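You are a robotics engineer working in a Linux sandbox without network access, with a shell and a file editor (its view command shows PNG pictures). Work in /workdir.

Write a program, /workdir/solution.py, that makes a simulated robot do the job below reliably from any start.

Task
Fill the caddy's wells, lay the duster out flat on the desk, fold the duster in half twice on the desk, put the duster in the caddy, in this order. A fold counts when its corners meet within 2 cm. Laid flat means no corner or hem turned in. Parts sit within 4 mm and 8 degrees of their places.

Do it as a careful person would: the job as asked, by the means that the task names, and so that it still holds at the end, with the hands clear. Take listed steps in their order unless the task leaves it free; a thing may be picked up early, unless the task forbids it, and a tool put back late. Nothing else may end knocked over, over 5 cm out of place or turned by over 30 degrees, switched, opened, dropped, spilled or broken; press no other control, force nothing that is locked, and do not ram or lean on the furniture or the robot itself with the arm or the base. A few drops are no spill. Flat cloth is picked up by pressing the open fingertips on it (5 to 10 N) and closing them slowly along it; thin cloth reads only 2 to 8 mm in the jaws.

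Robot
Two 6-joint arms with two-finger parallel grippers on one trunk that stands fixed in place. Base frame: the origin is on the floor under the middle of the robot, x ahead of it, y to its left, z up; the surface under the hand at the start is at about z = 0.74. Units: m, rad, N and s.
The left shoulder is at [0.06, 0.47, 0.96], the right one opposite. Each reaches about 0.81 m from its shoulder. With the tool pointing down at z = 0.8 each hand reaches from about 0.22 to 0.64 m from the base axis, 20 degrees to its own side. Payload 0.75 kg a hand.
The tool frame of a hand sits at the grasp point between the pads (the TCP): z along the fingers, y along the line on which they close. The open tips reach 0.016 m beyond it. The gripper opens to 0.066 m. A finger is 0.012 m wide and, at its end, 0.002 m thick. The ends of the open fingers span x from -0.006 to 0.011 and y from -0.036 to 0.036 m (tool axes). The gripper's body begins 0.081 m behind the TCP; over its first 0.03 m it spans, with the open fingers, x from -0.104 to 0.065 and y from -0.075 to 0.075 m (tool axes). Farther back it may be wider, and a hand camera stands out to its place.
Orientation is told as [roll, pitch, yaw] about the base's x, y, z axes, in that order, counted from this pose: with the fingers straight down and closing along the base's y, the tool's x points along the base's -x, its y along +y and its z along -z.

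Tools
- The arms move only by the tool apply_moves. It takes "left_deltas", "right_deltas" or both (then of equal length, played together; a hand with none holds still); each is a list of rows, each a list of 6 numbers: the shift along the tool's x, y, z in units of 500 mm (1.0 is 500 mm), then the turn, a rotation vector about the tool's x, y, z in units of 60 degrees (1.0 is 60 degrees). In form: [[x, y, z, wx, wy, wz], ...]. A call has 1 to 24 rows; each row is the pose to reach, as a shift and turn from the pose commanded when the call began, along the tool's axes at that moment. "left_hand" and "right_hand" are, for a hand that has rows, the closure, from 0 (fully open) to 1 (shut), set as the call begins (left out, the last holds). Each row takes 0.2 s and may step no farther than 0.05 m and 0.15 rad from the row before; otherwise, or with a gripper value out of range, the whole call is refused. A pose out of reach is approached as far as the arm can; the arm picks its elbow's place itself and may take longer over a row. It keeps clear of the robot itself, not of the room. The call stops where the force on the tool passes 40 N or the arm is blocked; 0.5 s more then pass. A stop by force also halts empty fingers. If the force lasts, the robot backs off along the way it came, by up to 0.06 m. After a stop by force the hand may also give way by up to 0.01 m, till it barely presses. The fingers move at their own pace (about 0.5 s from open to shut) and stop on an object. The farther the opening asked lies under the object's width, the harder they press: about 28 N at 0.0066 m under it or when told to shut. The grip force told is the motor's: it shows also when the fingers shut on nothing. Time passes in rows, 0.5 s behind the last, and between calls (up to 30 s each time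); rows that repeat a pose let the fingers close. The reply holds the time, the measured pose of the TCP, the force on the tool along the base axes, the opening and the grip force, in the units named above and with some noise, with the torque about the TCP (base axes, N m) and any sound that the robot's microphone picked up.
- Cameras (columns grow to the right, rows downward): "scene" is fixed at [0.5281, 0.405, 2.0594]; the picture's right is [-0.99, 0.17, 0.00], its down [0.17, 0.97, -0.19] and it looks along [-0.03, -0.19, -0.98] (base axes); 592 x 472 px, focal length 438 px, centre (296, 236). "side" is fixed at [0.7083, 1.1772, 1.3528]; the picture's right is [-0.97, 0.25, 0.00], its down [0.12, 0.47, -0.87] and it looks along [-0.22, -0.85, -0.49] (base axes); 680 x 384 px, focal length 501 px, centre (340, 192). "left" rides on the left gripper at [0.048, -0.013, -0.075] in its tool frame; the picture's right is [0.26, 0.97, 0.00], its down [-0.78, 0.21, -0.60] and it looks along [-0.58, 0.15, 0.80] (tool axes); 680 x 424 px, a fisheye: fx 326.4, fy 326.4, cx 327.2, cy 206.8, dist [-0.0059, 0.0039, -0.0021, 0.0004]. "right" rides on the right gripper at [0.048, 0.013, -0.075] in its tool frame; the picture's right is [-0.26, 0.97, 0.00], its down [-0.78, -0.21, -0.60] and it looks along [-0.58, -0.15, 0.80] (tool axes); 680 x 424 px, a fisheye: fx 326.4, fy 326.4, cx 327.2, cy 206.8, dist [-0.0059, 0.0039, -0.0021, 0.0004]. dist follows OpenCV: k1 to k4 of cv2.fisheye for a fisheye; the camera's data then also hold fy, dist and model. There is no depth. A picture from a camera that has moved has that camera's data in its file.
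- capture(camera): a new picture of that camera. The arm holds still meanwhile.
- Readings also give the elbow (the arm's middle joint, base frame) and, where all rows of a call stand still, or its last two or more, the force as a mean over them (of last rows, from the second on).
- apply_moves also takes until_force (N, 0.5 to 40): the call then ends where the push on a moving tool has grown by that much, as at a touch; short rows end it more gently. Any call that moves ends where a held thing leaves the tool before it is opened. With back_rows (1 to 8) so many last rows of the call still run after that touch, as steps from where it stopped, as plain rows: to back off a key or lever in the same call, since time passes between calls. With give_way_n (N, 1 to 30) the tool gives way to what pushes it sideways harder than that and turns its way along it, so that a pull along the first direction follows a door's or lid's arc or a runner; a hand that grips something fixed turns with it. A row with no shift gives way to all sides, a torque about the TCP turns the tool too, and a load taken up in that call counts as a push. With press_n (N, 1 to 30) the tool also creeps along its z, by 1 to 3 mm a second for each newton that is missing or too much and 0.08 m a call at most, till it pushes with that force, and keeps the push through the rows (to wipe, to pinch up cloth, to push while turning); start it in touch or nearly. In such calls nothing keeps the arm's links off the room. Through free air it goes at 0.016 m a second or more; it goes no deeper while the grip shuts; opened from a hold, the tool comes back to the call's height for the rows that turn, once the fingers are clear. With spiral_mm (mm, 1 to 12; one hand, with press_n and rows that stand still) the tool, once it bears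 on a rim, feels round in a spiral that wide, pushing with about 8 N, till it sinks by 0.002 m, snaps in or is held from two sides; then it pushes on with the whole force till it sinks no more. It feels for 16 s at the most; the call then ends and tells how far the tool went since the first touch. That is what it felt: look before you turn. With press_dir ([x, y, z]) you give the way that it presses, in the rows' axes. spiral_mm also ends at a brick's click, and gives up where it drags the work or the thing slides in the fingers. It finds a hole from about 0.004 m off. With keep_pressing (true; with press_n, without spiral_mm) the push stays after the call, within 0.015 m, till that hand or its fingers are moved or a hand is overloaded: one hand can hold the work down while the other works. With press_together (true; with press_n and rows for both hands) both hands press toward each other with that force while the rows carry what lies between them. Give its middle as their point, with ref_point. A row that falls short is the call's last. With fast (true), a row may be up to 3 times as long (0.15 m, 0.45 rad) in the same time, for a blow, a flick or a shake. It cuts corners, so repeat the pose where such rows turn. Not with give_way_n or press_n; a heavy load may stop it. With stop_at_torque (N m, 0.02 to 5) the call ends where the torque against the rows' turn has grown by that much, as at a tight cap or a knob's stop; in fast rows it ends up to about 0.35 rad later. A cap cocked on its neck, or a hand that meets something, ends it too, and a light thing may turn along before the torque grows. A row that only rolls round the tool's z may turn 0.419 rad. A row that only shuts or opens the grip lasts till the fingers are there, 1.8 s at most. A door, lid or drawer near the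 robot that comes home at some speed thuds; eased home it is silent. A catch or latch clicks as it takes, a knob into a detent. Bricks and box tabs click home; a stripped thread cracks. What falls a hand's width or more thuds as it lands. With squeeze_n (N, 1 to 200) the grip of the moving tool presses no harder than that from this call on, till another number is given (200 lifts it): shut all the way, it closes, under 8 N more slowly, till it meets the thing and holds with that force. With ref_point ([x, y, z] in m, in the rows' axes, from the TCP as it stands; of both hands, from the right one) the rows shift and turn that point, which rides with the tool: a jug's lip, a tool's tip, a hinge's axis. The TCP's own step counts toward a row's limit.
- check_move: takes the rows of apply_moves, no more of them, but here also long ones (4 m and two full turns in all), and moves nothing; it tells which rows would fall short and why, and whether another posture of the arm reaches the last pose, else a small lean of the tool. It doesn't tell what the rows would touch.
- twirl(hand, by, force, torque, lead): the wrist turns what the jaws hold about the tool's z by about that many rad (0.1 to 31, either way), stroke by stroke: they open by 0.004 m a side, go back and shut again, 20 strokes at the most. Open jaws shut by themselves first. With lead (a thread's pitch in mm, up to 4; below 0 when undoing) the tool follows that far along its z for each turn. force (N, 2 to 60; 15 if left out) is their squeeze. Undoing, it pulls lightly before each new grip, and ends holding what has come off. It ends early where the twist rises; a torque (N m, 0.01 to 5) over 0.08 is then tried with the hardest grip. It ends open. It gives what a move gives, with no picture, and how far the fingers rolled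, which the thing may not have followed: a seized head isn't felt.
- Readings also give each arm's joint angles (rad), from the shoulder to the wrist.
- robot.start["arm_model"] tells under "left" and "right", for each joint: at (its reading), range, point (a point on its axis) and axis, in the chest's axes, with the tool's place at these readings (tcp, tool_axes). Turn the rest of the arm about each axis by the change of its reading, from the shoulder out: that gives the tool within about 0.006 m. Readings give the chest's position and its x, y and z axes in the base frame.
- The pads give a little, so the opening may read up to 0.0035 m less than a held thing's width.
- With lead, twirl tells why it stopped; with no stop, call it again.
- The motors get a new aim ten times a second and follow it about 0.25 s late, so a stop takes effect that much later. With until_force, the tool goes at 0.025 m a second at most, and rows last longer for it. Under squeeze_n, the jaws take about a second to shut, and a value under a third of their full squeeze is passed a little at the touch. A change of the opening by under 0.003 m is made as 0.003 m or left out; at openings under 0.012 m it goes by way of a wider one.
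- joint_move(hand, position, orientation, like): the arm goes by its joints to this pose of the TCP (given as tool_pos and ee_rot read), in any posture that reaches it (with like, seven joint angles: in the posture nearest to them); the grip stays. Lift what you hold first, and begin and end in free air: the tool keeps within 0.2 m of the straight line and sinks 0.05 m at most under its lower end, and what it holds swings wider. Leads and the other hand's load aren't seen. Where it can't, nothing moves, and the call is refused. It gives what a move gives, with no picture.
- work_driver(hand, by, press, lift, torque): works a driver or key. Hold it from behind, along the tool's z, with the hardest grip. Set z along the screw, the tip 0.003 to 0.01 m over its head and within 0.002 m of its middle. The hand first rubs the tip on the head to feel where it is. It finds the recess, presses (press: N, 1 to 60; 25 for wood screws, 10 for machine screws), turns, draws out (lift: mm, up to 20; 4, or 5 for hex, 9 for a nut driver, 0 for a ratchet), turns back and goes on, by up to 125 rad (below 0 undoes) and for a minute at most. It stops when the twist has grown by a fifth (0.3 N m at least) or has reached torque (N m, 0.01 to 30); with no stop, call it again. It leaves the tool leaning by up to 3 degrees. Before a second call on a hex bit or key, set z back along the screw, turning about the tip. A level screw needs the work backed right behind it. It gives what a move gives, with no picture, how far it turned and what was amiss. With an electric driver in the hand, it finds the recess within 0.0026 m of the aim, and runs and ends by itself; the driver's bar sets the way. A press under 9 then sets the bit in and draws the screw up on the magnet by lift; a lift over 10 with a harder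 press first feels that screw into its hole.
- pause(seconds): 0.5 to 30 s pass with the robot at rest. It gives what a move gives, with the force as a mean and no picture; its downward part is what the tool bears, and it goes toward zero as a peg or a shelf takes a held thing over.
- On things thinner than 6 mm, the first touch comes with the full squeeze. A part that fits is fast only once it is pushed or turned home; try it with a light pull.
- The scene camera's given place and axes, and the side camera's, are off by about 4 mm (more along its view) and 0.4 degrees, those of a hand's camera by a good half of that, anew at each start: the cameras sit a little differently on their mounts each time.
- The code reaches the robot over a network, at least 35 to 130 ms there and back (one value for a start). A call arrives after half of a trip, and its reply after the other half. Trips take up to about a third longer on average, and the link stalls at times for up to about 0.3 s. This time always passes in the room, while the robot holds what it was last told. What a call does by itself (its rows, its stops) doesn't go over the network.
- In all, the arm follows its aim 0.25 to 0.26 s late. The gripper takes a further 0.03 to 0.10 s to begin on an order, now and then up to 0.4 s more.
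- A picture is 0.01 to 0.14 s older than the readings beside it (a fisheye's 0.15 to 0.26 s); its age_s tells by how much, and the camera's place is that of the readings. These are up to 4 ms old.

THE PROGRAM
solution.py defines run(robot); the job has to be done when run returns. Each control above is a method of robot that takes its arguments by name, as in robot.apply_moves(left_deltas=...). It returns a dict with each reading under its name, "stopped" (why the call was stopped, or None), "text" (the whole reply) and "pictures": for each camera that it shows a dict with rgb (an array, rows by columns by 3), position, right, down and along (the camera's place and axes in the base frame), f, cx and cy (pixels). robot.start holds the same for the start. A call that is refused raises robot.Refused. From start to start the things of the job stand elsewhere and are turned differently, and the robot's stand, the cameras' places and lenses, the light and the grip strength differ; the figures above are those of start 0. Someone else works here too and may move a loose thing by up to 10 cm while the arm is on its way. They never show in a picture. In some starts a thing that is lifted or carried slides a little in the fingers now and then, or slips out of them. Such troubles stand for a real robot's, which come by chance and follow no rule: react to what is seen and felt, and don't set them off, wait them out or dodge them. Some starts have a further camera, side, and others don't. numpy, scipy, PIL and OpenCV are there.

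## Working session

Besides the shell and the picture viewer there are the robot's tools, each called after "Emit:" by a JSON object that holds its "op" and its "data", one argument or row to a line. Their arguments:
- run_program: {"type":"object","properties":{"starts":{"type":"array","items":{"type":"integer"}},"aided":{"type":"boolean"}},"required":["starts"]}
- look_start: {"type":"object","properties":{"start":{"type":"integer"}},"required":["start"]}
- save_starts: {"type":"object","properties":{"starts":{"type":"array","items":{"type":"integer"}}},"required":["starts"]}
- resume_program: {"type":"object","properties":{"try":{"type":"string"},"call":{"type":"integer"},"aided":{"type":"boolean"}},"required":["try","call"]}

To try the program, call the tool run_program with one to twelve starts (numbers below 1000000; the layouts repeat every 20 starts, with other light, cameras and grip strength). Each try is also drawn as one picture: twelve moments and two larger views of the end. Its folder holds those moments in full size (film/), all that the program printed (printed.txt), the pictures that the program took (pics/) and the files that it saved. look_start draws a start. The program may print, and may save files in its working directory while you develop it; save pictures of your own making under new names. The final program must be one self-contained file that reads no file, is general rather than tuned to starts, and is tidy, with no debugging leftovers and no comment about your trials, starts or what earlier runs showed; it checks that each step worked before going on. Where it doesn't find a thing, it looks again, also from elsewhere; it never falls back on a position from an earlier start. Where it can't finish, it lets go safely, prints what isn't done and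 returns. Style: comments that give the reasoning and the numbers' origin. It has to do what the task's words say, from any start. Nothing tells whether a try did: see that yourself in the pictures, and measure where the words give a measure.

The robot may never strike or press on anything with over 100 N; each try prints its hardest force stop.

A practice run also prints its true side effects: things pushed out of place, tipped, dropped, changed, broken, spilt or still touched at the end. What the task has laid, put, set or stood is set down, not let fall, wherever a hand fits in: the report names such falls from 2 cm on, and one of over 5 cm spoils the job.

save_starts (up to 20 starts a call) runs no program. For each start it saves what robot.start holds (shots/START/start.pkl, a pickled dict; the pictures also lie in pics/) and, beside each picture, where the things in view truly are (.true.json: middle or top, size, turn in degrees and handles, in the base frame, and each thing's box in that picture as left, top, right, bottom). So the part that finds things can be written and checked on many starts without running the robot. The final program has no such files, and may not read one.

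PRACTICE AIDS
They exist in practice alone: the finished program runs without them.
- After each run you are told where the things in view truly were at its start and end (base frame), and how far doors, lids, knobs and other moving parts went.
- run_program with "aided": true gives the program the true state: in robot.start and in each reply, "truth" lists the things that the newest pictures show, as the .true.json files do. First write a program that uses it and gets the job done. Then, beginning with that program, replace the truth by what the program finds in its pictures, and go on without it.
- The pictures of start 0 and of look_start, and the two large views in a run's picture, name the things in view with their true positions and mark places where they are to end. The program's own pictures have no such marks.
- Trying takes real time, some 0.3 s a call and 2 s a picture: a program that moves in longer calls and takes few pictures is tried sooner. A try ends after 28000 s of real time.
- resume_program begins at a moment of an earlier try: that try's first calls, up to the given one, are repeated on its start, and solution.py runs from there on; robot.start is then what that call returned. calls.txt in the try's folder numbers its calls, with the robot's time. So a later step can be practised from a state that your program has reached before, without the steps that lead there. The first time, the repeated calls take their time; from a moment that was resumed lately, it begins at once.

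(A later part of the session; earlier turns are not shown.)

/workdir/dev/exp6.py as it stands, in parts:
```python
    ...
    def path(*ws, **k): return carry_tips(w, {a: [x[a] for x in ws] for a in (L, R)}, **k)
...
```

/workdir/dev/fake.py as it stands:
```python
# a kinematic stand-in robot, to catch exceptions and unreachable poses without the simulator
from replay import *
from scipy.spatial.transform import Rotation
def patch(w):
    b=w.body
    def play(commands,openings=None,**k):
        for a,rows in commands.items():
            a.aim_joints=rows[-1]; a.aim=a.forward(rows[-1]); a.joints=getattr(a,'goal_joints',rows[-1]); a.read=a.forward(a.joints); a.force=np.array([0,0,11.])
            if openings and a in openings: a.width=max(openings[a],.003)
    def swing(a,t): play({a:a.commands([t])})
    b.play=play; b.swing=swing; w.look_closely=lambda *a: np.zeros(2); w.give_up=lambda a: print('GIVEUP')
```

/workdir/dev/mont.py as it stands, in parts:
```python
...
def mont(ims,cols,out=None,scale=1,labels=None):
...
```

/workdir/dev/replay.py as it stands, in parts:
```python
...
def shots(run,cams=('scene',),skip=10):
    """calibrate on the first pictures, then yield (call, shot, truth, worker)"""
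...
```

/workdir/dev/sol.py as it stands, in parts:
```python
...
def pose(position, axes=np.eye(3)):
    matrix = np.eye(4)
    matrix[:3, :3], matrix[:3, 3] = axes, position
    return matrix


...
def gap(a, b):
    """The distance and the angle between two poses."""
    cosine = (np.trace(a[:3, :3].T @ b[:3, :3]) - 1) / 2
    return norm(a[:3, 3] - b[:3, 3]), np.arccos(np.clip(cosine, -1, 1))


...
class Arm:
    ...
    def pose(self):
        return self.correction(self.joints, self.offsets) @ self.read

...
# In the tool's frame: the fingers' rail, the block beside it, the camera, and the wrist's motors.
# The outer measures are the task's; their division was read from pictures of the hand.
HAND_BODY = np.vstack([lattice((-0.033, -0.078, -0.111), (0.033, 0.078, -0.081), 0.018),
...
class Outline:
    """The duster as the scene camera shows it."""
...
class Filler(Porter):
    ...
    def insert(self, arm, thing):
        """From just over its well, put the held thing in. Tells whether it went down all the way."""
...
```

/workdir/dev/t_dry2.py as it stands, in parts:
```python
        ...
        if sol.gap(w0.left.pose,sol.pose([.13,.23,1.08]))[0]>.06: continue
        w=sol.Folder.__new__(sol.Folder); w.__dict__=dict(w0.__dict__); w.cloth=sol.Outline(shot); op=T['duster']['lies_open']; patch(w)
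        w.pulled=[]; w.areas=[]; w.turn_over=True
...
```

```bash
cd /workdir/dev && cat > t_dry3.py <<'E'
from fake import *
import types
run=sys.argv[1]
S=[]
for i,shot,T,w0 in shots(run):
    if sol.gap(w0.left.pose,sol.pose([.13,.23,1.08]))[0]<.06: S.append((i,shot,T,T['duster']['lies_open'])); 
print([(s[0],s[3]) for s in S])
pick=[next(s for s in S if s[0]==int(a)) for a in sys.argv[2:]]
if not pick: sys.exit()
sol.LOG=types.SimpleNamespace(T=pick[0][2],log=[0],t=0,start={'pictures':{'scene':{'rgb':np.zeros(3)}}},capture=lambda **k:None)
class G(sol.F):
    def __init__(s,r):
        s.__dict__=dict(w0.__dict__); patch(s); s.pulled=[]; s.areas=[]; s.turn_over=False; s.n=0
    def calibrate(s): pass
    def look(s,*a): pass
    def overview(s): pass
    def see_duster(s,layers=1):
        p=pick[{1:0,2:1,4:2}[layers]]; s.cloth=sol.Outline(p[1],.74+layers*.0045); sol.LOG.T=p[2]
sol.F=G
import inspect
fn=sol.run.__closure__[0].cell_contents if sol.run.__closure__ else sol.run
fn(None)
E
python3 t_dry3.py 019_start100
```

```text
[(31, 0.28), (44, 0.48), (64, 0.98), (71, 0.98), (96, 0.52), (118, 0.27), (125, 0.27), (139, 0.23), (153, 0.28), (167, 0.31), (181, 0.28), (195, 0.37), (209, 0.4), (222, 0.39), (236, 0.38), (249, 0.38), (262, 0.4), (276, 0.42), (295, 0.92)]
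```

```bash
cd /workdir/dev && python3 t_dry3.py 019_start100 71 96 118 2>&1 | tail -12 | cut -c1-400
```

```text
[(31, 0.28), (44, 0.48), (64, 0.98), (71, 0.98), (96, 0.52), (118, 0.27), (125, 0.27), (139, 0.23), (153, 0.28), (167, 0.31), (181, 0.28), (195, 0.37), (209, 0.4), (222, 0.39), (236, 0.38), (249, 0.38), (262, 0.4), (276, 0.42), (295, 0.92)]
Traceback (most recent call last):
  File "/workdir/dev/t_dry3.py", line 11, in <module>
    class G(sol.F):
            ^^^^^
AttributeError: module 'sol' has no attribute 'F'
```

```bash
cd /workdir/dev && cat build.py; sed -i "s/^from fake import \*/from fake import *\nexec(open('trace.py').read()+'\\\\n'+open('exp14.py').read(), sol.__dict__); sol.say=print/" t_dry3.py && python3 t_dry3.py 019_start100 71 96 118 2>&1 | tail -8 | cut -c1-400
```

```text
import sys,glob
src=''.join(open(f).read() for f in sorted(glob.glob('/workdir/src/*.py')))
open('/workdir/dev/sol.py','w').write(src.rstrip()+'\n')
if len(sys.argv)>1:
    src+='\n'+open('/workdir/dev/logger.py').read()+''.join('\n'+open(f).read() for f in sys.argv[1:])+'\nrun=logged(run)\n'
open('/workdir/solution.py','w').write(src.rstrip()+'\n')
compile(src,'solution.py','exec')
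[(31, 0.28), (44, 0.48), (64, 0.98), (71, 0.98), (96, 0.52), (118, 0.27), (125, 0.27), (139, 0.23), (153, 0.28), (167, 0.31), (181, 0.28), (195, 0.37), (209, 0.4), (222, 0.39), (236, 0.38), (249, 0.38), (262, 0.4), (276, 0.42), (295, 0.92)]
flat 0.98]
fold1 0.046 0.55 True (-10,-7,3) (-11,-6,12) (156,310,155,321) off (3,0) (-3,0)  3.0 3.0 drawn (0,0,0,0) hang (5,5,7,3) (251,-63,-59,255) held (314,0,4,318)
fold2 0.06 0.5 True (-5,-3,-5) (5,2,-8) (1,10,10) (0,-8,2) (151,168,161,156) off (2,0)  3.0 drawn (0,0,0,0) hang (9,6,5,17) (31,38,345,340) held (0,7,314,308)
stow 0.5 True (-5,-3,-5) (5,2,-8) (1,10,10) (0,-8,2) top 0.789  3.0
```

Emit:
{"op": "run_program", "data": {
  "starts": [160,166,169,171,177,180,186,189,191,197,200,206],
  "aided": true
}}

```text
start 160: the program ran to its end; ended at 132 s after 98 calls; force stops 0; side effects: none; picture: runs/020_start160/film.png
truly, at the start (base frame, m): caddy middle [0.658, -0.248, 0.76], turned 158.0 degrees; polish bottle middle [0.415, -0.307, 0.797], turned 150.0 degrees; pot brush middle [0.317, -0.331, 0.776], turned -156.0 degrees; pumice block middle [0.409, -0.189, 0.775], turned -67.0 degrees; dry sponge middle [0.377, -0.412, 0.782], turned -104.0 degrees; duster middle [0.425, 0.207, 0.762], its own corners [[0.549, 0.235, 0.761], [0.466, 0.282, 0.743], [0.351, 0.147, 0.744], [0.496, 0.093, 0.743]], 28% lying open; desk top [0.599, 0.09, 0.74], turned 90.0 degrees; caddy top [0.671, -0.217, 0.745], turned 158.0 degrees
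truly, at the end (base frame, m): caddy middle [0.658, -0.248, 0.76], turned 158.0 degrees; polish bottle middle [0.415, -0.307, 0.797], turned 150.0 degrees; pot brush middle [0.317, -0.331, 0.776], turned -156.0 degrees; pumice block middle [0.409, -0.189, 0.775], turned -67.0 degrees; dry sponge middle [0.377, -0.412, 0.782], turned -104.0 degrees; duster middle [0.415, 0.119, 0.747], its own corners [[0.519, 0.266, 0.746], [0.454, 0.277, 0.748], [0.46, -0.04, 0.743], [0.489, -0.044, 0.75]], 56% lying open; desk top [0.599, 0.09, 0.74], turned 90.0 degrees; caddy top [0.671, -0.217, 0.745], turned 158.0 degrees
 66    88s flat 0.28] [drag off (-92,-6)  3.5 0.48] [far off (-135,-4) (-117,-3)  2.9 2.5 O 0.97]
 91   123s fold1 0.032 0 True (-29,4,-7) (-65,11,2) (164,312,179,311) off (6,4) (-4,-1)  4.2 5.5 drawn (25,-16,-15,22) hang (42,25,3,39) (24,12,-3,26) held (58,29,0,66)
 98   132s fold2 0.045 0.35 False (-20,-155,-4) (9,-159,3) (39,151,-1) (-26,162,1) (162,309,177,309) MISS 45.2

start 166: the program ran to its end; ended at 181 s after 132 calls; force stops 0; side effects: none; picture: runs/020_start166/film.png
truly, at the start (base frame, m): caddy middle [0.623, -0.329, 0.76], turned -35.0 degrees; polish bottle middle [0.379, -0.306, 0.797], turned -153.0 degrees; pot brush middle [0.301, -0.269, 0.776], turned 94.0 degrees; pumice block middle [0.356, -0.467, 0.775], turned 30.0 degrees; dry sponge middle [0.331, -0.196, 0.782], turned -90.0 degrees; duster middle [0.492, 0.225, 0.76], its own corners [[0.621, 0.19, 0.761], [0.573, 0.285, 0.743], [0.414, 0.207, 0.743], [0.491, 0.087, 0.746]], 29% lying open; desk top [0.599, -0.01, 0.74], turned 90.0 degrees; caddy top [0.603, -0.357, 0.745], turned -35.0 degrees
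truly, at the end (base frame, m): caddy middle [0.623, -0.329, 0.76], turned -35.0 degrees; polish bottle middle [0.379, -0.306, 0.797], turned -153.0 degrees; pot brush middle [0.301, -0.269, 0.776], turned 94.0 degrees; pumice block middle [0.356, -0.467, 0.775], turned 30.0 degrees; dry sponge middle [0.331, -0.196, 0.782], turned -90.0 degrees; duster middle [0.422, 0.119, 0.747], its own corners [[0.513, 0.267, 0.748], [0.499, 0.272, 0.744], [0.476, -0.045, 0.743], [0.483, -0.044, 0.76]], 50% lying open; desk top [0.599, -0.01, 0.74], turned 90.0 degrees; caddy top [0.603, -0.357, 0.745], turned -35.0 degrees
105   147s flat 0.29] [drag off (-80,-7)  4.7 0.61] [far off (-103,-4) (-133,-2)  13.0 2.6 O 0.91] [slide (13,0) 0.94] [slide (13,0) 0.97] [near off (-140,0) (-131,-3)  3.8 4.2 I 1.00]
132   181s fold1 0.046 0 True (-7,-1,-17) (-14,5,-4) None off (7,3) (2,0)  5.0 3.8 drawn (14,-15,-15,22) hang (34,44,29,27) (12,-44,-16,4) held (17,10,0,14)
TypeError: cannot unpack non-iterable NoneType object
 [('run', 2242)]

start 169: the program ran to its end; ended at 192 s after 139 calls; force stops 0; side effects: none; picture: runs/020_start169/film.png
truly, at the start (base frame, m): caddy middle [0.653, -0.269, 0.76], turned 165.0 degrees; polish bottle middle [0.432, -0.348, 0.797], turned 115.0 degrees; pot brush middle [0.434, -0.488, 0.776], turned 166.0 degrees; pumice block middle [0.382, -0.275, 0.775], turned 69.0 degrees; dry sponge middle [0.385, -0.127, 0.782], turned 84.0 degrees; duster middle [0.479, 0.211, 0.762], its own corners [[0.598, 0.245, 0.757], [0.526, 0.289, 0.743], [0.4, 0.142, 0.744], [0.565, 0.116, 0.743]], 29% lying open; desk top [0.649, 0.04, 0.74], turned 90.0 degrees; caddy top [0.662, -0.236, 0.745], turned 165.0 degrees
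truly, at the end (base frame, m): caddy middle [0.653, -0.269, 0.76], turned 165.0 degrees; polish bottle middle [0.432, -0.348, 0.797], turned 115.0 degrees; pot brush middle [0.434, -0.488, 0.776], turned 166.0 degrees; pumice block middle [0.382, -0.275, 0.775], turned 69.0 degrees; dry sponge middle [0.385, -0.127, 0.782], turned 84.0 degrees; duster middle [0.7, -0.218, 0.767], its own corners [[0.699, -0.306, 0.748], [0.724, -0.287, 0.748], [0.703, -0.333, 0.757], [0.698, -0.335, 0.749]], 26% lying open; desk top [0.649, 0.04, 0.74], turned 90.0 degrees; caddy top [0.662, -0.236, 0.745], turned 165.0 degrees
 66    88s flat 0.29] [drag off (-65,-1)  2.8 0.46] [near off (-145,4) (-90,1)  5.0 7.6 Ot 0.99]
 91   125s fold1 0.032 0.55 True (-3,4,-6) (-7,5,-3) (158,317,152,309) off (5,4) (1,1)  5.0 3.8 drawn (14,-12,-14,15) hang (24,27,26,26) (13,-20,-19,26) held (4,0,3,11)
112   152s fold2 0.06 0.35 True (1,-12,1) (8,-4,8) (1,22,-5) (-11,-5,-5) (163,171,147,155) off (0,2)  10.6 drawn (11,11,-10,-10) hang (18,30,20,12) (-3,-3,37,8) held (0,9,34,6)
139   191s stow 0.35 True (-8,-20,-1) (-3,-18,7) (18,28,-2) (-7,9,-2) top 0.815  6.6

start 171: the program ran to its end; ended at 321 s after 229 calls; force stops 0; side effects: none; picture: runs/020_start171/film.png
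truly, at the start (base frame, m): caddy middle [0.577, -0.308, 0.76], turned 28.0 degrees; polish bottle middle [0.288, -0.269, 0.797], turned 147.0 degrees; pot brush middle [0.414, -0.58, 0.776], turned -7.0 degrees; pumice block middle [0.355, -0.372, 0.775], turned -104.0 degrees; dry sponge middle [0.304, -0.118, 0.782], turned 93.0 degrees; duster middle [0.437, 0.124, 0.766], its own corners [[0.548, 0.073, 0.743], [0.5, 0.184, 0.743], [0.372, 0.111, 0.743], [0.437, -0.011, 0.751]], 23% lying open; desk top [0.549, -0.06, 0.74], turned 90.0 degrees; caddy top [0.593, -0.338, 0.745], turned 28.0 degrees
truly, at the end (base frame, m): caddy middle [0.577, -0.308, 0.76], turned 28.0 degrees; polish bottle middle [0.288, -0.269, 0.797], turned 147.0 degrees; pot brush middle [0.414, -0.58, 0.776], turned -7.0 degrees; pumice block middle [0.355, -0.372, 0.775], turned -104.0 degrees; dry sponge middle [0.304, -0.118, 0.782], turned 93.0 degrees; duster middle [0.581, -0.287, 0.768], its own corners [[0.691, -0.377, 0.775], [0.609, -0.129, 0.798], [0.615, -0.132, 0.783], [0.683, -0.401, 0.757]], 44% lying open; desk top [0.549, -0.06, 0.74], turned 90.0 degrees; caddy top [0.593, -0.338, 0.745], turned 28.0 degrees
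156   222s flat 0.23] [drag MISS 39.1 0.24] [drag off (-79,-7)  2.9 0.65] [drag MISS 38.5 0.65] [drag off (-189,-5)  3.8 0.99] [slide (119,0) 1.00] [slide (29,0) 1.00] [drag off (-209,3)  3.6 1.00] [slide (30,0) 1.00] [drag off (-196,-7)  2.9 1.00] [slide (49,0) 1.00] [near off (-137,0) (-137,-2)  3.6 3.9 I 1.00]
182   258s fold1 0.032 0 True (14,15,-5) (-8,14,-9) (149,320,158,315) off (14,3) (5,-3)  5.7 5.0 drawn (22,-25,-12,13) hang (31,43,31,29) (20,9,-18,2) held (4,19,0,7)
202   283s fold2 0.06 0.5 True (15,-30,-3) (22,-22,10) (-28,53,-3) (-8,-3,-3) (153,172,149,155) off (-2,-3)  10.4 drawn (8,13,-16,-14) hang (28,53,43,17) (34,12,63,34) held (0,6,81,18)
229   321s stow 0.35 True (34,-141,-21) (41,-117,-3) (-40,131,20) (-34,128,5) top 0.798  6.2

start 177: the program ran to its end; ended at 149 s after 111 calls; force stops 0; side effects: none; picture: runs/020_start177/film.png
truly, at the start (base frame, m): caddy middle [0.672, -0.299, 0.76], turned -30.0 degrees; polish bottle middle [0.451, -0.355, 0.797], turned 84.0 degrees; pot brush middle [0.386, -0.221, 0.776], turned 171.0 degrees; pumice block middle [0.361, -0.353, 0.775], turned 14.0 degrees; dry sponge middle [0.325, -0.126, 0.782], turned -92.0 degrees; duster middle [0.38, 0.298, 0.762], its own corners [[0.5, 0.239, 0.757], [0.47, 0.332, 0.743], [0.297, 0.297, 0.744], [0.324, 0.173, 0.757]], 28% lying open; desk top [0.549, 0.04, 0.74], turned 90.0 degrees; caddy top [0.655, -0.329, 0.745], turned -30.0 degrees
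truly, at the end (base frame, m): caddy middle [0.672, -0.299, 0.76], turned -30.0 degrees; polish bottle middle [0.451, -0.355, 0.797], turned 84.0 degrees; pot brush middle [0.386, -0.221, 0.776], turned 171.0 degrees; pumice block middle [0.361, -0.353, 0.775], turned 14.0 degrees; dry sponge middle [0.326, -0.126, 0.782], turned -91.0 degrees; duster middle [0.469, 0.124, 0.744], its own corners [[0.632, 0.275, 0.747], [0.322, 0.284, 0.743], [0.319, -0.027, 0.748], [0.609, -0.039, 0.746]], 97% lying open; desk top [0.549, 0.04, 0.74], turned 90.0 degrees; caddy top [0.655, -0.329, 0.745], turned -30.0 degrees
 92   121s flat 0.28] [drag off (-17,-5)  5.0 0.50] [far off (-77,-6) (-67,-1)  5.3 4.2 O 0.93] [near off (-138,0) (-133,-1)  3.4 3.9 I 0.99]
111   149s fold1 0.032 0 False (-290,12,2) (-310,9,-4) (293,312,316,312) off (8,4) (11,3) MISS 29.4 26.0

start 180: the program ran to its end; ended at 147 s after 117 calls; force stops 0; side effects: none; picture: runs/020_start180/film.png
truly, at the start (base frame, m): caddy middle [0.658, -0.248, 0.76], turned 158.0 degrees; polish bottle middle [0.415, -0.307, 0.797], turned 150.0 degrees; pot brush middle [0.317, -0.331, 0.776], turned -156.0 degrees; pumice block middle [0.409, -0.189, 0.775], turned -67.0 degrees; dry sponge middle [0.377, -0.412, 0.782], turned -104.0 degrees; duster middle [0.425, 0.207, 0.762], its own corners [[0.549, 0.235, 0.761], [0.466, 0.282, 0.743], [0.351, 0.147, 0.744], [0.496, 0.093, 0.743]], 28% lying open; desk top [0.599, 0.09, 0.74], turned 90.0 degrees; caddy top [0.671, -0.217, 0.745], turned 158.0 degrees
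truly, at the end (base frame, m): caddy middle [0.658, -0.248, 0.76], turned 158.0 degrees; polish bottle middle [0.415, -0.307, 0.797], turned 150.0 degrees; pot brush middle [0.317, -0.331, 0.776], turned -156.0 degrees; pumice block middle [0.409, -0.189, 0.775], turned -67.0 degrees; dry sponge middle [0.377, -0.412, 0.782], turned -104.0 degrees; duster middle [0.411, 0.052, 0.758], its own corners [[0.502, 0.017, 0.743], [0.409, 0.102, 0.743], [0.426, -0.01, 0.743], [0.505, -0.006, 0.768]], 27% lying open; desk top [0.599, 0.09, 0.74], turned 90.0 degrees; caddy top [0.671, -0.217, 0.745], turned 158.0 degrees
 69    86s flat 0.28] [drag off (-89,-3)  3.9 0.46] [far off (-140,-4) (-119,-1)  3.9 2.6 O 0.97]
 95   119s fold1 0.032 0 True (-12,5,-15) (-30,10,-5) (160,315,156,304) off (10,4) (-7,-2)  3.9 3.6 drawn (17,-10,-23,31) hang (31,35,28,42) (18,-36,-19,11) held (16,5,0,30)
116   144s fold2 0.045 0.5 True (-35,-36,-6) (44,-32,19) (41,-9,-6) (-52,76,-6) None off (-3,0)  3.9 drawn (9,11,-14,-14) hang (3,27,28,6) (38,-2,27,133) held (0,6,28,114)
TypeError: 'NoneType' object is not subscriptable
 [('run', 2247)]

start 186: the program ran to its end; ended at 153 s after 116 calls; force stops 0; side effects: none; picture: runs/020_start186/film.png
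truly, at the start (base frame, m): caddy middle [0.623, -0.329, 0.76], turned -35.0 degrees; polish bottle middle [0.379, -0.306, 0.797], turned -153.0 degrees; pot brush middle [0.301, -0.269, 0.776], turned 94.0 degrees; pumice block middle [0.357, -0.467, 0.775], turned 30.0 degrees; dry sponge middle [0.331, -0.196, 0.782], turned -90.0 degrees; duster middle [0.492, 0.225, 0.76], its own corners [[0.621, 0.19, 0.761], [0.573, 0.285, 0.743], [0.414, 0.207, 0.743], [0.49, 0.087, 0.746]], 29% lying open; desk top [0.599, -0.01, 0.74], turned 90.0 degrees; caddy top [0.604, -0.357, 0.745], turned -35.0 degrees
truly, at the end (base frame, m): caddy middle [0.623, -0.329, 0.76], turned -35.0 degrees; polish bottle middle [0.379, -0.306, 0.797], turned -153.0 degrees; pot brush middle [0.301, -0.269, 0.776], turned 94.0 degrees; pumice block middle [0.357, -0.467, 0.775], turned 30.0 degrees; dry sponge middle [0.331, -0.196, 0.782], turned -90.0 degrees; duster middle [0.43, 0.07, 0.754], its own corners [[0.504, 0.005, 0.743], [0.492, -0.011, 0.743], [0.468, -0.027, 0.743], [0.508, -0.013, 0.758]], 28% lying open; desk top [0.599, -0.01, 0.74], turned 90.0 degrees; caddy top [0.604, -0.357, 0.745], turned -35.0 degrees
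 69    90s flat 0.29] [drag off (-94,-1)  5.7 0.59] [far off (-60,-3) (-141,0)  4.2 2.7 O 0.96]
 95   126s fold1 0.046 0.55 True (-43,-21,-5) (-2,-13,-9) (176,327,151,311) off (2,4) (7,2)  6.1 6.3 drawn (20,10,-15,20) hang (50,30,27,26) (-1,-43,-22,-7) held (45,0,11,15)
115   152s fold2 0.06 0.35 True (-25,-16,-4) (15,-1,11) (11,16,-4) (-1,1,-4) None off (4,1)  8.7 drawn (12,7,-11,-10) hang (3,17,10,3) (-19,-14,25,10) held (0,8,26,12)
TypeError: 'NoneType' object is not subscriptable
 [('run', 2247)]

start 189: the program ran to its end; ended at 183 s after 141 calls; force stops 0; side effects: none; picture: runs/020_start189/film.png
truly, at the start (base frame, m): caddy middle [0.653, -0.269, 0.76], turned 165.0 degrees; polish bottle middle [0.432, -0.348, 0.797], turned 115.0 degrees; pot brush middle [0.434, -0.488, 0.776], turned 166.0 degrees; pumice block middle [0.382, -0.275, 0.775], turned 69.0 degrees; dry sponge middle [0.385, -0.127, 0.782], turned 84.0 degrees; duster middle [0.479, 0.211, 0.762], its own corners [[0.598, 0.245, 0.757], [0.526, 0.289, 0.743], [0.4, 0.142, 0.744], [0.565, 0.116, 0.743]], 29% lying open; desk top [0.649, 0.04, 0.74], turned 90.0 degrees; caddy top [0.662, -0.236, 0.745], turned 165.0 degrees
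truly, at the end (base frame, m): caddy middle [0.653, -0.269, 0.76], turned 165.0 degrees; polish bottle middle [0.432, -0.348, 0.797], turned 115.0 degrees; pot brush middle [0.434, -0.488, 0.776], turned 166.0 degrees; pumice block middle [0.382, -0.275, 0.775], turned 69.0 degrees; dry sponge middle [0.385, -0.127, 0.782], turned 84.0 degrees; duster middle [0.678, -0.187, 0.768], its own corners [[0.594, -0.182, 0.748], [0.649, -0.11, 0.768], [0.72, -0.315, 0.766], [0.685, -0.343, 0.754]], 36% lying open; desk top [0.649, 0.04, 0.74], turned 90.0 degrees; caddy top [0.662, -0.236, 0.745], turned 165.0 degrees
 66    84s flat 0.29] [drag off (-81,-1)  2.7 0.46] [near off (-143,4) (-88,-2)  4.4 10.2 Ot 1.00]
 92   120s fold1 0.032 0.55 True (-4,1,-7) (-3,1,-5) (158,313,152,313) off (6,4) (3,-1)  5.1 5.1 drawn (12,-13,-13,15) hang (23,26,26,23) (-8,-25,-19,12) held (5,1,0,3)
113   146s fold2 0.06 0.5 True (-8,-13,2) (10,-1,8) (7,28,-5) (-10,-12,-4) (158,180,155,151) off (3,3)  9.9 drawn (17,17,-16,-13) hang (27,46,42,24) (-8,-22,27,-1) held (0,13,43,1)
141   183s stow 0.5 True (23,-106,-5) (58,-78,7) (-13,128,9) (-68,55,-11) top 0.81  6.1

start 191: the program ran to its end; ended at 266 s after 199 calls; force stops 1, the hardest at 44 N; side effects: none; picture: runs/020_start191/film.png
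truly, at the start (base frame, m): caddy middle [0.577, -0.308, 0.76], turned 28.0 degrees; polish bottle middle [0.288, -0.269, 0.797], turned 147.0 degrees; pot brush middle [0.414, -0.58, 0.776], turned -7.0 degrees; pumice block middle [0.355, -0.372, 0.775], turned -104.0 degrees; dry sponge middle [0.304, -0.118, 0.782], turned 93.0 degrees; duster middle [0.437, 0.124, 0.766], its own corners [[0.548, 0.073, 0.743], [0.5, 0.184, 0.743], [0.372, 0.111, 0.743], [0.437, -0.011, 0.751]], 23% lying open; desk top [0.549, -0.06, 0.74], turned 90.0 degrees; caddy top [0.593, -0.339, 0.745], turned 28.0 degrees
truly, at the end (base frame, m): caddy middle [0.577, -0.308, 0.76], turned 28.0 degrees; polish bottle middle [0.288, -0.269, 0.797], turned 147.0 degrees; pot brush middle [0.414, -0.58, 0.776], turned -7.0 degrees; pumice block middle [0.355, -0.372, 0.775], turned -104.0 degrees; dry sponge middle [0.304, -0.118, 0.782], turned 93.0 degrees; duster middle [0.57, -0.337, 0.762], its own corners [[0.667, -0.384, 0.778], [0.677, -0.364, 0.773], [0.67, -0.313, 0.748], [0.641, -0.388, 0.749]], 28% lying open; desk top [0.549, -0.06, 0.74], turned 90.0 degrees; caddy top [0.593, -0.339, 0.745], turned 28.0 degrees
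  [call 41 stopped: in row 7 (left hand): the force on the tool passed its limit a]
124   168s flat 0.23] [near off (-70,-3) (-69,-5) MISS 28.6 25.9 0.31] [drag off (-155,-9)  3.5 0.62] [drag off (-123,2)  5.1 0.83] [slide (114,0) 0.99] [slide (41,0) 1.00] [near off (-141,-1) (-137,-3)  3.2 2.7 I 0.99]
150   201s fold1 0.046 0 True (-11,4,0) (-6,-8,-12) (153,313,157,306) off (9,2) (5,-5)  3.8 3.8 drawn (14,-18,-14,17) hang (30,30,32,26) (13,2,-11,25) held (24,12,0,5)
172   227s fold2 0.045 0.5 True (-18,-8,2) (1,-6,-1) (27,20,-3) (-10,-5,2) (167,169,155,153) off (2,3)  7.0 drawn (6,6,-13,-12) hang (6,20,22,7) (-6,-14,35,-2) held (0,4,34,5)
199   266s stow 0.5 True (3,-22,16) (13,-2,11) (6,49,-14) (-23,-26,-13) top 0.787  8.1

start 197: the program ran to its end; ended at 213 s after 165 calls; force stops 0; side effects: none; picture: runs/020_start197/film.png
truly, at the start (base frame, m): caddy middle [0.672, -0.3, 0.76], turned -30.0 degrees; polish bottle middle [0.451, -0.355, 0.797], turned 84.0 degrees; pot brush middle [0.386, -0.222, 0.776], turned 171.0 degrees; pumice block middle [0.361, -0.353, 0.775], turned 14.0 degrees; dry sponge middle [0.325, -0.127, 0.782], turned -92.0 degrees; duster middle [0.38, 0.298, 0.762], its own corners [[0.5, 0.239, 0.757], [0.471, 0.332, 0.743], [0.297, 0.296, 0.744], [0.324, 0.173, 0.757]], 28% lying open; desk top [0.549, 0.04, 0.74], turned 90.0 degrees; caddy top [0.655, -0.329, 0.745], turned -30.0 degrees
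truly, at the end (base frame, m): caddy middle [0.672, -0.3, 0.76], turned -30.0 degrees; polish bottle middle [0.451, -0.355, 0.797], turned 84.0 degrees; pot brush middle [0.386, -0.222, 0.776], turned 171.0 degrees; pumice block middle [0.361, -0.353, 0.775], turned 14.0 degrees; dry sponge middle [0.325, -0.127, 0.782], turned -92.0 degrees; duster middle [0.65, -0.299, 0.765], its own corners [[0.67, -0.369, 0.748], [0.599, -0.362, 0.748], [0.644, -0.4, 0.748], [0.678, -0.409, 0.752]], 25% lying open; desk top [0.549, 0.04, 0.74], turned 90.0 degrees
 88   114s flat 0.28] [drag off (-16,-3)  5.3 0.50] [far off (-76,-3) (-67,-2)  4.9 4.2 O 0.88] [near off (-131,-2) (-129,-2)  4.2 3.0 I 1.00]
114   148s fold1 0.046 0.55 True (-8,0,-9) (-5,-3,-4) (157,313,151,308) off (11,4) (10,1)  6.0 3.8 drawn (22,-11,-13,23) hang (31,34,22,21) (-1,-24,9,15) held (8,0,1,8)
135   173s fold2 0.045 0.5 True (-14,-20,0) (-10,-15,8) (28,46,-5) (-2,-12,-2) (168,167,153,150) off (-2,-1)  8.8 drawn (5,7,-9,-8) hang (17,28,41,20) (-7,-24,9,7) held (0,5,67,8)
165   213s stow 0.5 True (-4,-15,-1) (30,-24,3) (22,16,-1) (-49,23,-1) top 0.794  7.3

start 200: the program ran to its end; ended at 153 s after 116 calls; force stops 0; side effects: none; picture: runs/020_start200/film.png
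truly, at the start (base frame, m): caddy middle [0.658, -0.248, 0.76], turned 158.0 degrees; polish bottle middle [0.416, -0.306, 0.797], turned 150.0 degrees; pot brush middle [0.317, -0.331, 0.776], turned -156.0 degrees; pumice block middle [0.409, -0.189, 0.775], turned -67.0 degrees; dry sponge middle [0.377, -0.412, 0.782], turned -104.0 degrees; duster middle [0.425, 0.208, 0.762], its own corners [[0.549, 0.235, 0.761], [0.466, 0.282, 0.743], [0.351, 0.147, 0.744], [0.496, 0.093, 0.743]], 28% lying open; desk top [0.599, 0.09, 0.74], turned 90.0 degrees; caddy top [0.671, -0.216, 0.745], turned 158.0 degrees
truly, at the end (base frame, m): caddy middle [0.658, -0.248, 0.76], turned 158.0 degrees; polish bottle middle [0.416, -0.306, 0.797], turned 150.0 degrees; pot brush middle [0.317, -0.331, 0.776], turned -156.0 degrees; pumice block middle [0.409, -0.189, 0.775], turned -67.0 degrees; dry sponge middle [0.377, -0.412, 0.782], turned -104.0 degrees; duster middle [0.398, 0.05, 0.755], its own corners [[0.484, -0.013, 0.743], [0.406, 0.012, 0.745], [0.363, -0.07, 0.743], [0.459, -0.037, 0.746]], 33% lying open; desk top [0.599, 0.09, 0.74], turned 90.0 degrees; caddy top [0.671, -0.216, 0.745], turned 158.0 degrees
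 68    92s flat 0.28] [drag off (-95,-3)  3.2 0.48] [far off (-137,-3) (-117,1)  3.5 2.8 O 1.00]
 95   126s fold1 0.046 0.55 True (-15,0,-9) (-18,5,-3) (158,313,158,310) off (3,3) (-1,-4)  6.0 4.6 drawn (20,-17,-20,30) hang (28,34,32,50) (16,-18,-18,5) held (19,4,0,19)
115   151s fold2 0.045 0.35 True (-65,-43,-1) (31,-10,2) (56,14,-1) (-22,39,1) None off (-1,-1)  4.6 drawn (0,0,-6,-8) hang (3,7,10,6) (-32,-55,-16,62) held (0,28,52,78)
TypeError: 'NoneType' object is not subscriptable
 [('run', 2247)]

start 206: the program ran to its end; ended at 164 s after 117 calls; force stops 0; side effects: none; picture: runs/020_start206/film.png
truly, at the start (base frame, m): caddy middle [0.623, -0.329, 0.76], turned -35.0 degrees; polish bottle middle [0.379, -0.306, 0.797], turned -153.0 degrees; pot brush middle [0.301, -0.269, 0.776], turned 94.0 degrees; pumice block middle [0.356, -0.467, 0.775], turned 30.0 degrees; dry sponge middle [0.331, -0.196, 0.782], turned -90.0 degrees; duster middle [0.492, 0.225, 0.76], its own corners [[0.621, 0.19, 0.761], [0.573, 0.285, 0.743], [0.414, 0.207, 0.743], [0.491, 0.087, 0.746]], 29% lying open; desk top [0.599, -0.01, 0.74], turned 90.0 degrees; caddy top [0.603, -0.357, 0.745], turned -35.0 degrees
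truly, at the end (base frame, m): caddy middle [0.623, -0.329, 0.76], turned -35.0 degrees; polish bottle middle [0.379, -0.306, 0.797], turned -153.0 degrees; pot brush middle [0.301, -0.269, 0.776], turned 94.0 degrees; pumice block middle [0.356, -0.467, 0.775], turned 30.0 degrees; dry sponge middle [0.331, -0.196, 0.782], turned -90.0 degrees; duster middle [0.415, 0.054, 0.76], its own corners [[0.495, 0.013, 0.743], [0.421, 0.101, 0.743], [0.417, -0.043, 0.743], [0.51, -0.007, 0.757]], 29% lying open; desk top [0.599, -0.01, 0.74], turned 90.0 degrees; caddy top [0.603, -0.357, 0.745], turned -35.0 degrees
 70    97s flat 0.29] [drag off (-66,-7)  2.4 0.65] [far off (-87,-4) (-123,-3)  4.0 2.6 O 0.99]
 96   136s fold1 0.032 0 True (-22,-10,-14) (-8,-9,-6) (159,321,154,311) off (0,2) (4,4)  5.7 5.5 drawn (18,-19,-5,15) hang (46,39,28,28) (13,-28,-10,5) held (26,5,0,8)
116   162s fold2 0.045 0.5 True (-44,-59,-3) (49,-23,11) (34,-3,-3) (-40,85,-3) None off (3,1)  5.7 drawn (1,5,-16,-5) hang (3,31,29,3) (15,4,43,131) held (0,40,59,146)
TypeError: 'NoneType' object is not subscriptable
 [('run', 2247)]
```

```bash
cd /workdir && cat dev/mont.py; cat dev/zoom.py; for r in 169 189 197 186 191 171; do echo $r $(ls runs/020_start$r/pics | tail -22 | tr '\n' ' ' | sed 's/.png//g; s/[0-9]*_[a-z]*.json//g'); done
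```

```text
import sys,cv2,numpy as np
def mont(ims,cols,out=None,scale=1,labels=None):
    h=max(i.shape[0] for i in ims); w=max(i.shape[1] for i in ims)
    rows=(len(ims)+cols-1)//cols
    M=np.zeros((rows*h,cols*w,3),np.uint8)
    for k,i in enumerate(ims):
        i=i.copy()
        if labels: cv2.putText(i,str(labels[k]),(5,20),0,0.6,(0,0,255),2)
        r,c=divmod(k,cols); M[r*h:r*h+i.shape[0],c*w:c*w+i.shape[1]]=i
    if scale!=1: M=cv2.resize(M,None,fx=scale,fy=scale,interpolation=cv2.INTER_AREA if scale<1 else cv2.INTER_CUBIC)
    if out: cv2.imwrite(out,M)
    return M
if __name__=='__main__':
    out=sys.argv[1]; cols=int(sys.argv[2]); sc=float(sys.argv[3]); fs=sys.argv[4:]
    mont([cv2.imread(f) for f in fs],cols,out,sc,labels=[f.split('/')[-1][:-4] for f in fs])
import sys,cv2; sys.path.insert(0,'/workdir/dev')
from mont import mont
x0,y0,x1,y1,cols=map(int,sys.argv[1:6]); sc=float(sys.argv[6]); fs=sys.argv[7:]
mont([cv2.resize(cv2.imread(f)[y0:y1,x0:x1],None,fx=sc,fy=sc,interpolation=cv2.INTER_CUBIC) for f in fs],cols,'/workdir/a.png',1,[f.split('start')[-1].replace('/pics/',' ')[:-4] for f in fs])
169 124_side 125_scene 130_scene 134_left 138_scene 142_right 151_side 152_scene 154_side 155_scene 160_scene
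189 125_side 126_scene 131_scene 135_left 139_scene 143_right 153_side 154_scene 156_side 157_scene 162_scene
197 149_side 150_scene 155_scene 159_left 162_scene 166_right 178_side 179_scene 181_side 182_scene 187_scene
186 104_side 105_scene 113_scene 117_left 121_scene 123_scene 125_side 126_scene 128_side 129_scene 134_scene
191 188_side 189_scene 194_scene 198_left 201_scene 205_right 213_side 214_scene 216_side 217_scene 222_scene
171 221_side 222_scene 227_scene 231_left 234_scene 238_right 246_side 247_scene 249_side 250_scene 255_scene
```

```bash
cd /workdir && for r in 189 197; do ls runs/020_start$r/pics/*.png | tail -32 | xargs -n1 basename | tr '\n' ' ' | sed 's/.png//g'; echo; done; python3 - <<'E'
import glob,cv2,sys
sys.path.insert(0,'dev')
from mont import mont
ims=[];lab=[]
for r in (189,197):
    s=sorted(glob.glob(f'runs/020_start{r}/pics/*side.png'))[-6:]
    l=sorted(glob.glob(f'runs/020_start{r}/pics/*left.png'))[-1]
    for f in (s[0],s[1],s[2],s[3]):
        ims.append(cv2.resize(cv2.imread(f)[90:330,220:540],None,fx=1.25,fy=1.25)); lab.append(f'{r} '+f.split('/')[-1][:3])
    ims.append(cv2.resize(cv2.imread(l)[0:300,130:530],None,fx=1,fy=1)); lab.append('peek')
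    ims.append(cv2.resize(cv2.imread(s[5])[40:220,160:400],None,fx=1.66,fy=1.66)); lab.append('stow')
mont(ims,4,'a.png',1,lab)
E
```

```text
040_left 045_scene 054_scene 059_right 062_left 066_scene 079_scene 084_right 087_left 092_scene 095_scene 097_side 098_scene 100_side 101_scene 109_scene 113_left 118_scene 120_scene 122_side 123_scene 125_side 126_scene 131_scene 135_left 139_scene 143_right 153_side 154_scene 156_side 157_scene 162_scene 
062_left 065_scene 078_scene 082_right 086_left 092_scene 105_scene 109_right 113_left 117_scene 119_scene 121_side 122_scene 124_side 125_scene 133_scene 137_left 142_scene 144_scene 146_side 147_scene 149_side 150_scene 155_scene 159_left 162_scene 166_right 178_side 179_scene 181_side 182_scene 187_scene 
```

View /workdir/a.png

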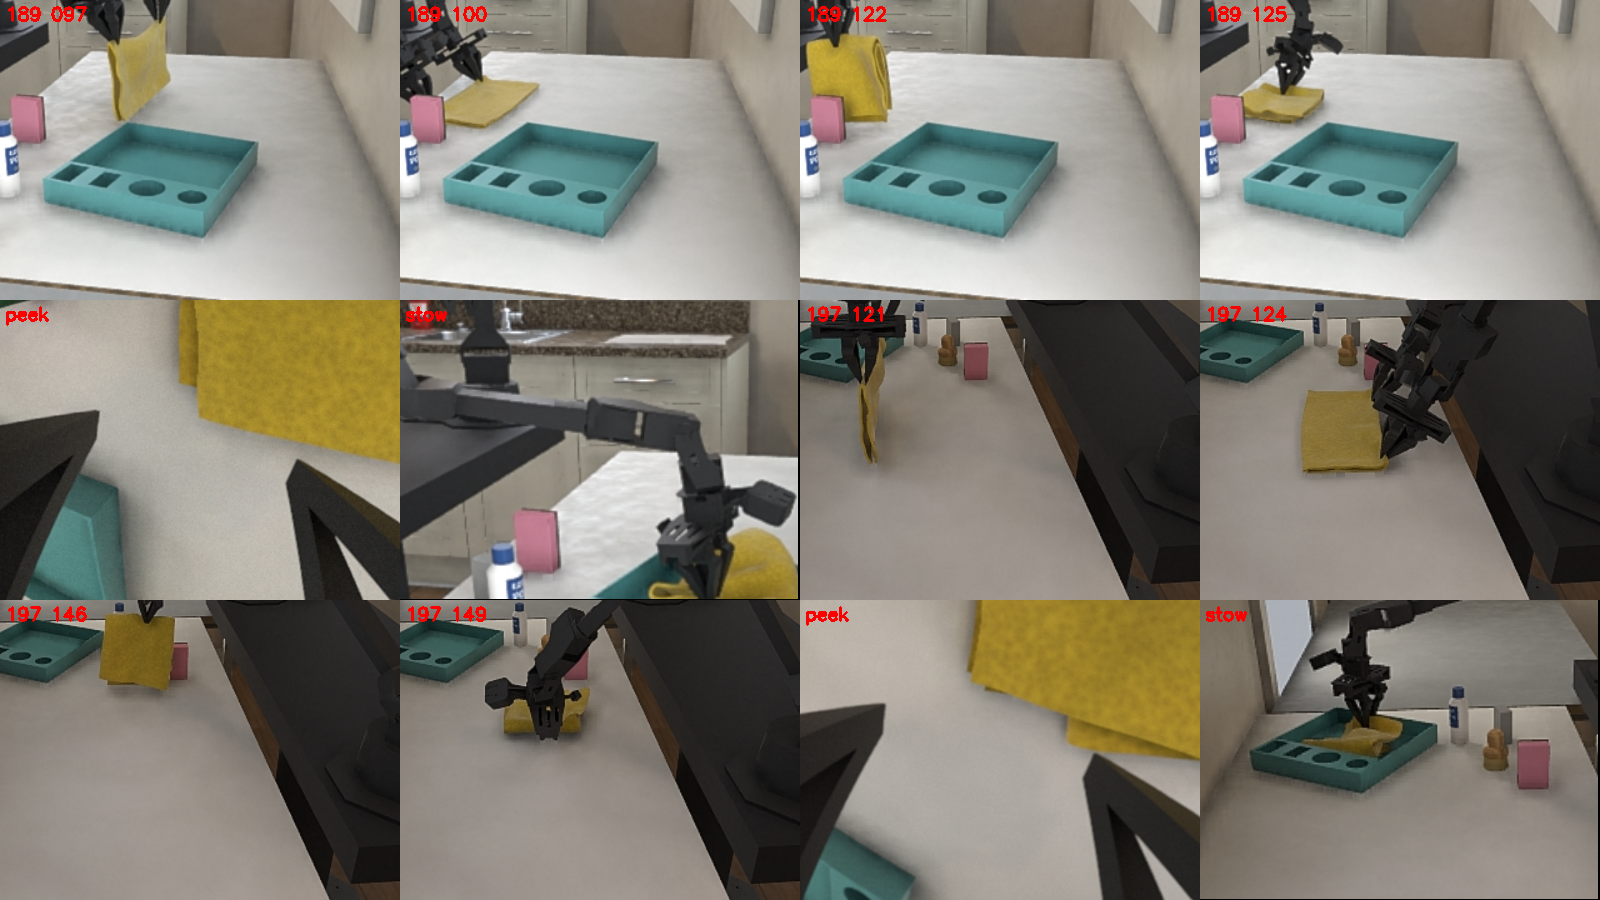

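```bash
cd /workdir && cat src/40_survey.py; sed -n 110,117p runs/020_start197/calls.txt | cut -c1-120
```

```text
# ---------------------------------------------------------------------------------------------
# The survey: where the desk and the caddy are, and how the joints and the cameras are off.
# The caddy's measures were taken from close pictures; its y axis points to the row of wells.
# ---------------------------------------------------------------------------------------------
DESK_SIZE = np.array([0.70, 1.20])
CADDY_SIZE = np.array([0.25, 0.276, 0.04])
TRAY_MIDDLE, TRAY_SIZE = np.array([0.0, -0.034]), np.array([0.243, 0.202])
CADDY_FLOOR, RIM_Z = 0.005, DESK_Z + CADDY_SIZE[2]
WELLS = {"polish bottle": ((-0.0953, 0.104), (0.0403,)), "pot brush": ((-0.0268, 0.104), (0.0523,)),
         "pumice block": ((0.0407, 0.104), (0.029, 0.049)),
         "dry sponge": ((0.1002, 0.104), (0.033, 0.058))}
STAND_FRONT, STAND_TOP = 0.19, 0.92         # the slab that the arms are bolted to
CADDY_RIMS = joined([rim(middle, size, CADDY_SIZE[2], 0.004) for middle, size in WELLS.values()]
                    + [rim(TRAY_MIDDLE, TRAY_SIZE, CADDY_SIZE[2], 0.008)])
DESK_CORNERS = np.c_[rectangle((0, 0), DESK_SIZE), np.zeros(4)]
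DESK_RIM = joined(straight_edge(DESK_CORNERS[a], DESK_CORNERS[b], normal, 0.02, 0.03)
                  for a, b, normal in ((0, 3, (1, 0, 0)), (3, 2, (0, -1, 0))))


def desk_margin(desk, points):
    """How far inside the desk's edges points lie."""
    return (DESK_SIZE / 2 - np.abs(points - desk[:2])).min(-1)


class Survey:
    """A Kalman filter over edges seen in all cameras.

    The readings are off by a few degrees, but nearly all of that is a fixed offset in each joint.
    What is left (play in the gears: about 0.8 mm and 0.25 degrees) is fitted anew for each picture.
    """
    PARTS = {"left": slice(0, 12), "right": slice(12, 24), "scene": slice(24, 30),
             "caddy": slice(30, 33), "desk": slice(33, 36), "play": slice(36, 42)}

    def __init__(self, body):
        self.body = body
        hand = [0.04, 0.04, 0.04, 0.06, 0.06, 0.06, 0.0025, 0.0025, 0.004] + [0.004] * 3
        spread = np.r_[hand, hand, 0.004, 0.004, 0.008, [0.007] * 3,
                       0.02, 0.02, 0.1, 0.02, 0.02, 0.01, np.ones(6)]
        self.state, self.doubt = np.zeros(42), np.diag(spread ** 2)
        self.mounts = {arm: inverse(arm.read) @ Shot(body.robot.start["pictures"][arm.name]).given
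                       for arm in body.arms}
        for arm in body.arms:
            # The task says that the fingertips lie only some millimetres from where they are read.
            joints = arm.solve(pose([0.42, 0.2 * arm.side, 0.85], tool_axes(0)))
            slope = np.zeros((3, 42))
            for k, step in enumerate(np.eye(6) * 1e-4):
                moved = arm.forward(joints + step) - arm.forward(joints)
                slope[:, self.PARTS[arm.name].start + k] = moved[:3, 3] / 1e-4
            self.doubt = np.linalg.inv(np.linalg.inv(self.doubt) + slope.T @ slope / 0.005 ** 2)

    @property
    def caddy(self):
        return self.state[self.PARTS["caddy"]].copy()

    @property
    def desk(self):
        return self.state[self.PARTS["desk"]].copy()

    def reset(self, part, value, spread):
        where = self.PARTS[part]
        self.state[where] = value
        self.doubt[where, :] = self.doubt[:, where] = 0
        self.doubt[where, where] = np.diag(np.square(spread))

    def loosen(self, by):
        """The caddy may have been shifted by about so much."""
        where = self.PARTS["caddy"]
        self.doubt[where, where] += np.diag(np.square([by, by, 5 * by]))

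    def camera(self, shot, state):
        if shot.arm is None:
            return shot.given @ nudge(state[self.PARTS["scene"]])
        mine = state[self.PARTS[shot.arm.name]]
        return (shot.arm.correction(shot.joints, mine[:6]) @ shot.given @ nudge(mine[6:])
                @ nudge(state[self.PARTS["play"]]))

    def hand(self, shot):
        """The tool's true pose when a hand's picture was taken."""
        return shot.pose @ inverse(self.mount(shot.arm))

    def mount(self, arm):
        """The true pose of a hand's camera in the tool's frame."""
        return self.mounts[arm] @ nudge(self.state[self.PARTS[arm.name]][6:])

    def shoot(self, arm=None):
        name = arm.name if arm else "scene"
        shot = Shot(self.body.robot.capture(camera=name)["pictures"][name], arm)
        self.reset("play", 0, [0.0008] * 3 + [0.004] * 3)
        shot.pose = self.camera(shot, self.state)
        return shot

    def sightings(self, shot, state, reach, with_caddy):
        """Edge points found in a picture: (part, points in its frame, pixels, normals), and the
        share of the caddy's edges in view that was found."""
        camera, found, tally = self.camera(shot, state), [], np.zeros(2)
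        caddy, desk = on_desk(state[self.PARTS["caddy"]]), on_desk(state[self.PARTS["desk"]])
        searches = [("desk", desk, DESK_RIM, shot.white, 0.1, reach)]
        if with_caddy:
            outline = box_outline(CADDY_SIZE, carry(inverse(caddy), camera[:3, 3]), 0.007,
                                  0.3 if shot.arm else 0)
            # A ratio of colours finds the outline from afar; a difference isn't biased by blur.
            image, least = (shot.teal, 0.035) if reach > 3 else (shot.teal_depth, 0.02)
            searches.append(("caddy", caddy, outline, image, least, reach))
            # The rims lie about 10 mm from other edges; a wider search would mistake them.
            apart = 0.01 * shot.focus[0] / (camera[2, 3] - RIM_Z)
            if reach <= max(apart, 6):
                searches.append(("caddy", caddy, CADDY_RIMS, shot.teal_light, 0.03, min(reach, apart)))
        for part, frame, edge, image, least, span in searches:
            world = carried(frame, edge)
            good, pixels, across = shot.crossings(image, world, span, least, camera)
            if part == "desk":              # the stand can hide the desk's edge and pass for it
                rise = (STAND_TOP - DESK_Z) / max(camera[2, 3] - DESK_Z, STAND_TOP - DESK_Z)
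                good &= world[0][:, 0] + rise * (camera[0, 3] - world[0][:, 0]) > STAND_FRONT + 0.02
                good &= sample(shot.white, pixels + 3 * across) > 0.6
            else:
                good &= sample(shot.teal, pixels + 3 * across) > 0.12 if edge is outline else True
                tally += [good.sum(), shot.shows(world[0], camera).sum()] if edge is outline or shot.arm else 0
            found.append((part, edge[0][good], pixels[good], across[good]))
        return found, tally[0] / max(tally[1], 12)

    def misfit(self, shot, state, found):
        camera = self.camera(shot, state)
        return np.concatenate([
            ((shot.project(carry(on_desk(state[self.PARTS[part]]), points), camera) - pixels)
             * across).sum(1) for part, points, pixels, across in found])

    def fit(self, shot, reach, with_caddy=True):
        """Fit the state to a picture, looking for edges up to reach pixels away.

        Tells whether it fitted; if not, the state is left as it was.
        """
        names = [shot.arm.name, "play"] if shot.arm else ["scene"]
        free = np.r_[tuple(self.PARTS[name] for name in names + ["caddy", "desk"])]
        known, state = np.linalg.inv(self.doubt), self.state.copy()
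        spans = [span for span in (45, 30, 20, 12, 6, 4, 3, 2) if span <= reach]
        for span in spans[:1] + spans:
            found, share = self.sightings(shot, state, span, with_caddy)
            misfit = self.misfit(shot, state, found)
            if len(misfit) < 12:
                return False
            slope = np.zeros((len(misfit), len(state)))
            for k in free:
                moved = state.copy()
                moved[k] += 1e-5
                slope[:, k] = (self.misfit(shot, moved, found) - misfit) / 1e-5
            step = np.zeros(len(state))
            for _ in range(4):
                # Strays count little. Neighbours share their errors, so each counts as 1.5 px off.
                weight = 1 / (1 + ((misfit + slope @ step) / (span / 4)) ** 2) / 1.5 ** 2
                total = known + slope.T @ (slope * weight[:, None])
                step = -np.linalg.solve(total, slope.T @ (weight * misfit) + known @ (state - self.state))
            state += step
        change = state - self.state
        shot.share = share
        if (with_caddy and share < (0.42 if shot.arm else 0.55)) or change @ known @ change > 60:
            return False
        self.state, self.doubt = state, np.linalg.inv(total)
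        shot.pose = self.camera(shot, state)
        for arm in self.body.arms:
            arm.offsets = state[self.PARTS[arm.name]][:6].copy()
        return True

    def find_desk(self, shot):
        """The desk's edge nearest to the robot and its two ends, as steps in brightness."""
        plan = Plan((0.08, -0.9), (0.9, 1.1), 0.004)
        white = np.minimum(plan.view(shot, shot.white, DESK_Z, np.nan), 0.8)
        x, y = plan.xy[:, 0, 0], plan.xy[0, :, 1]
        rise = np.nan_to_num(white[2:] - white[:-2])[:, np.abs(y - 0.1) < 0.4].mean(1)
        front = x[1 + rise[x[1:-1] < 0.45].argmax()]
        rise = np.nan_to_num(white[:, 2:] - white[:, :-2])[np.abs(x - front - 0.3) < 0.27].mean(0)
        length = int(round(DESK_SIZE[1] / plan.cell))
        right = y[1 + (rise[:-length] - rise[length:]).argmax()]
        self.reset("desk", [front + DESK_SIZE[0] / 2, right + DESK_SIZE[1] / 2, 0], [0.03, 0.03, 0.01])

    def find_caddy(self, shot):
        """The large teal patch; of its four sides, the wells' one has the dark spots."""
        plan = Plan((0.1, -0.85), (1.05, 0.8), 0.003)
        teal = plan.view(shot, shot.teal, DESK_Z + CADDY_SIZE[2] / 2) > 0.14
        teal = cv2.morphologyEx(teal.astype(np.uint8), cv2.MORPH_OPEN, disc(2))
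        patches = blobs(teal, 0.5 * CADDY_SIZE[0] * CADDY_SIZE[1] / plan.cell ** 2)
        if not patches:
            return False
        corners = cv2.boxPoints(cv2.minAreaRect(plan.xy[patches[0]].astype(np.float32)))
        spots = np.array([[*middle, CADDY_SIZE[2]] for middle, _ in WELLS.values()])
        light = cv2.GaussianBlur(shot.light, (0, 0), 1.5)
        places = [np.r_[corners.mean(0), heading(corners[1] - corners[0]) + k * np.pi / 2]
                  for k in range(4)]
        best = min(places, key=lambda place: sample(
            light, shot.project(carry(on_desk(place), spots))).sum())
        self.reset("caddy", best, [0.02, 0.02, 0.1])
        return self.fit(shot, 12)


110 143.8 s apply_moves
111 145.3 s joint_move
112 146.7 s apply_moves
113 148.4 s joint_move
114 148.4 s capture
115 149.6 s apply_moves
116 151.5 s joint_move
117 153.1 s apply_moves
```

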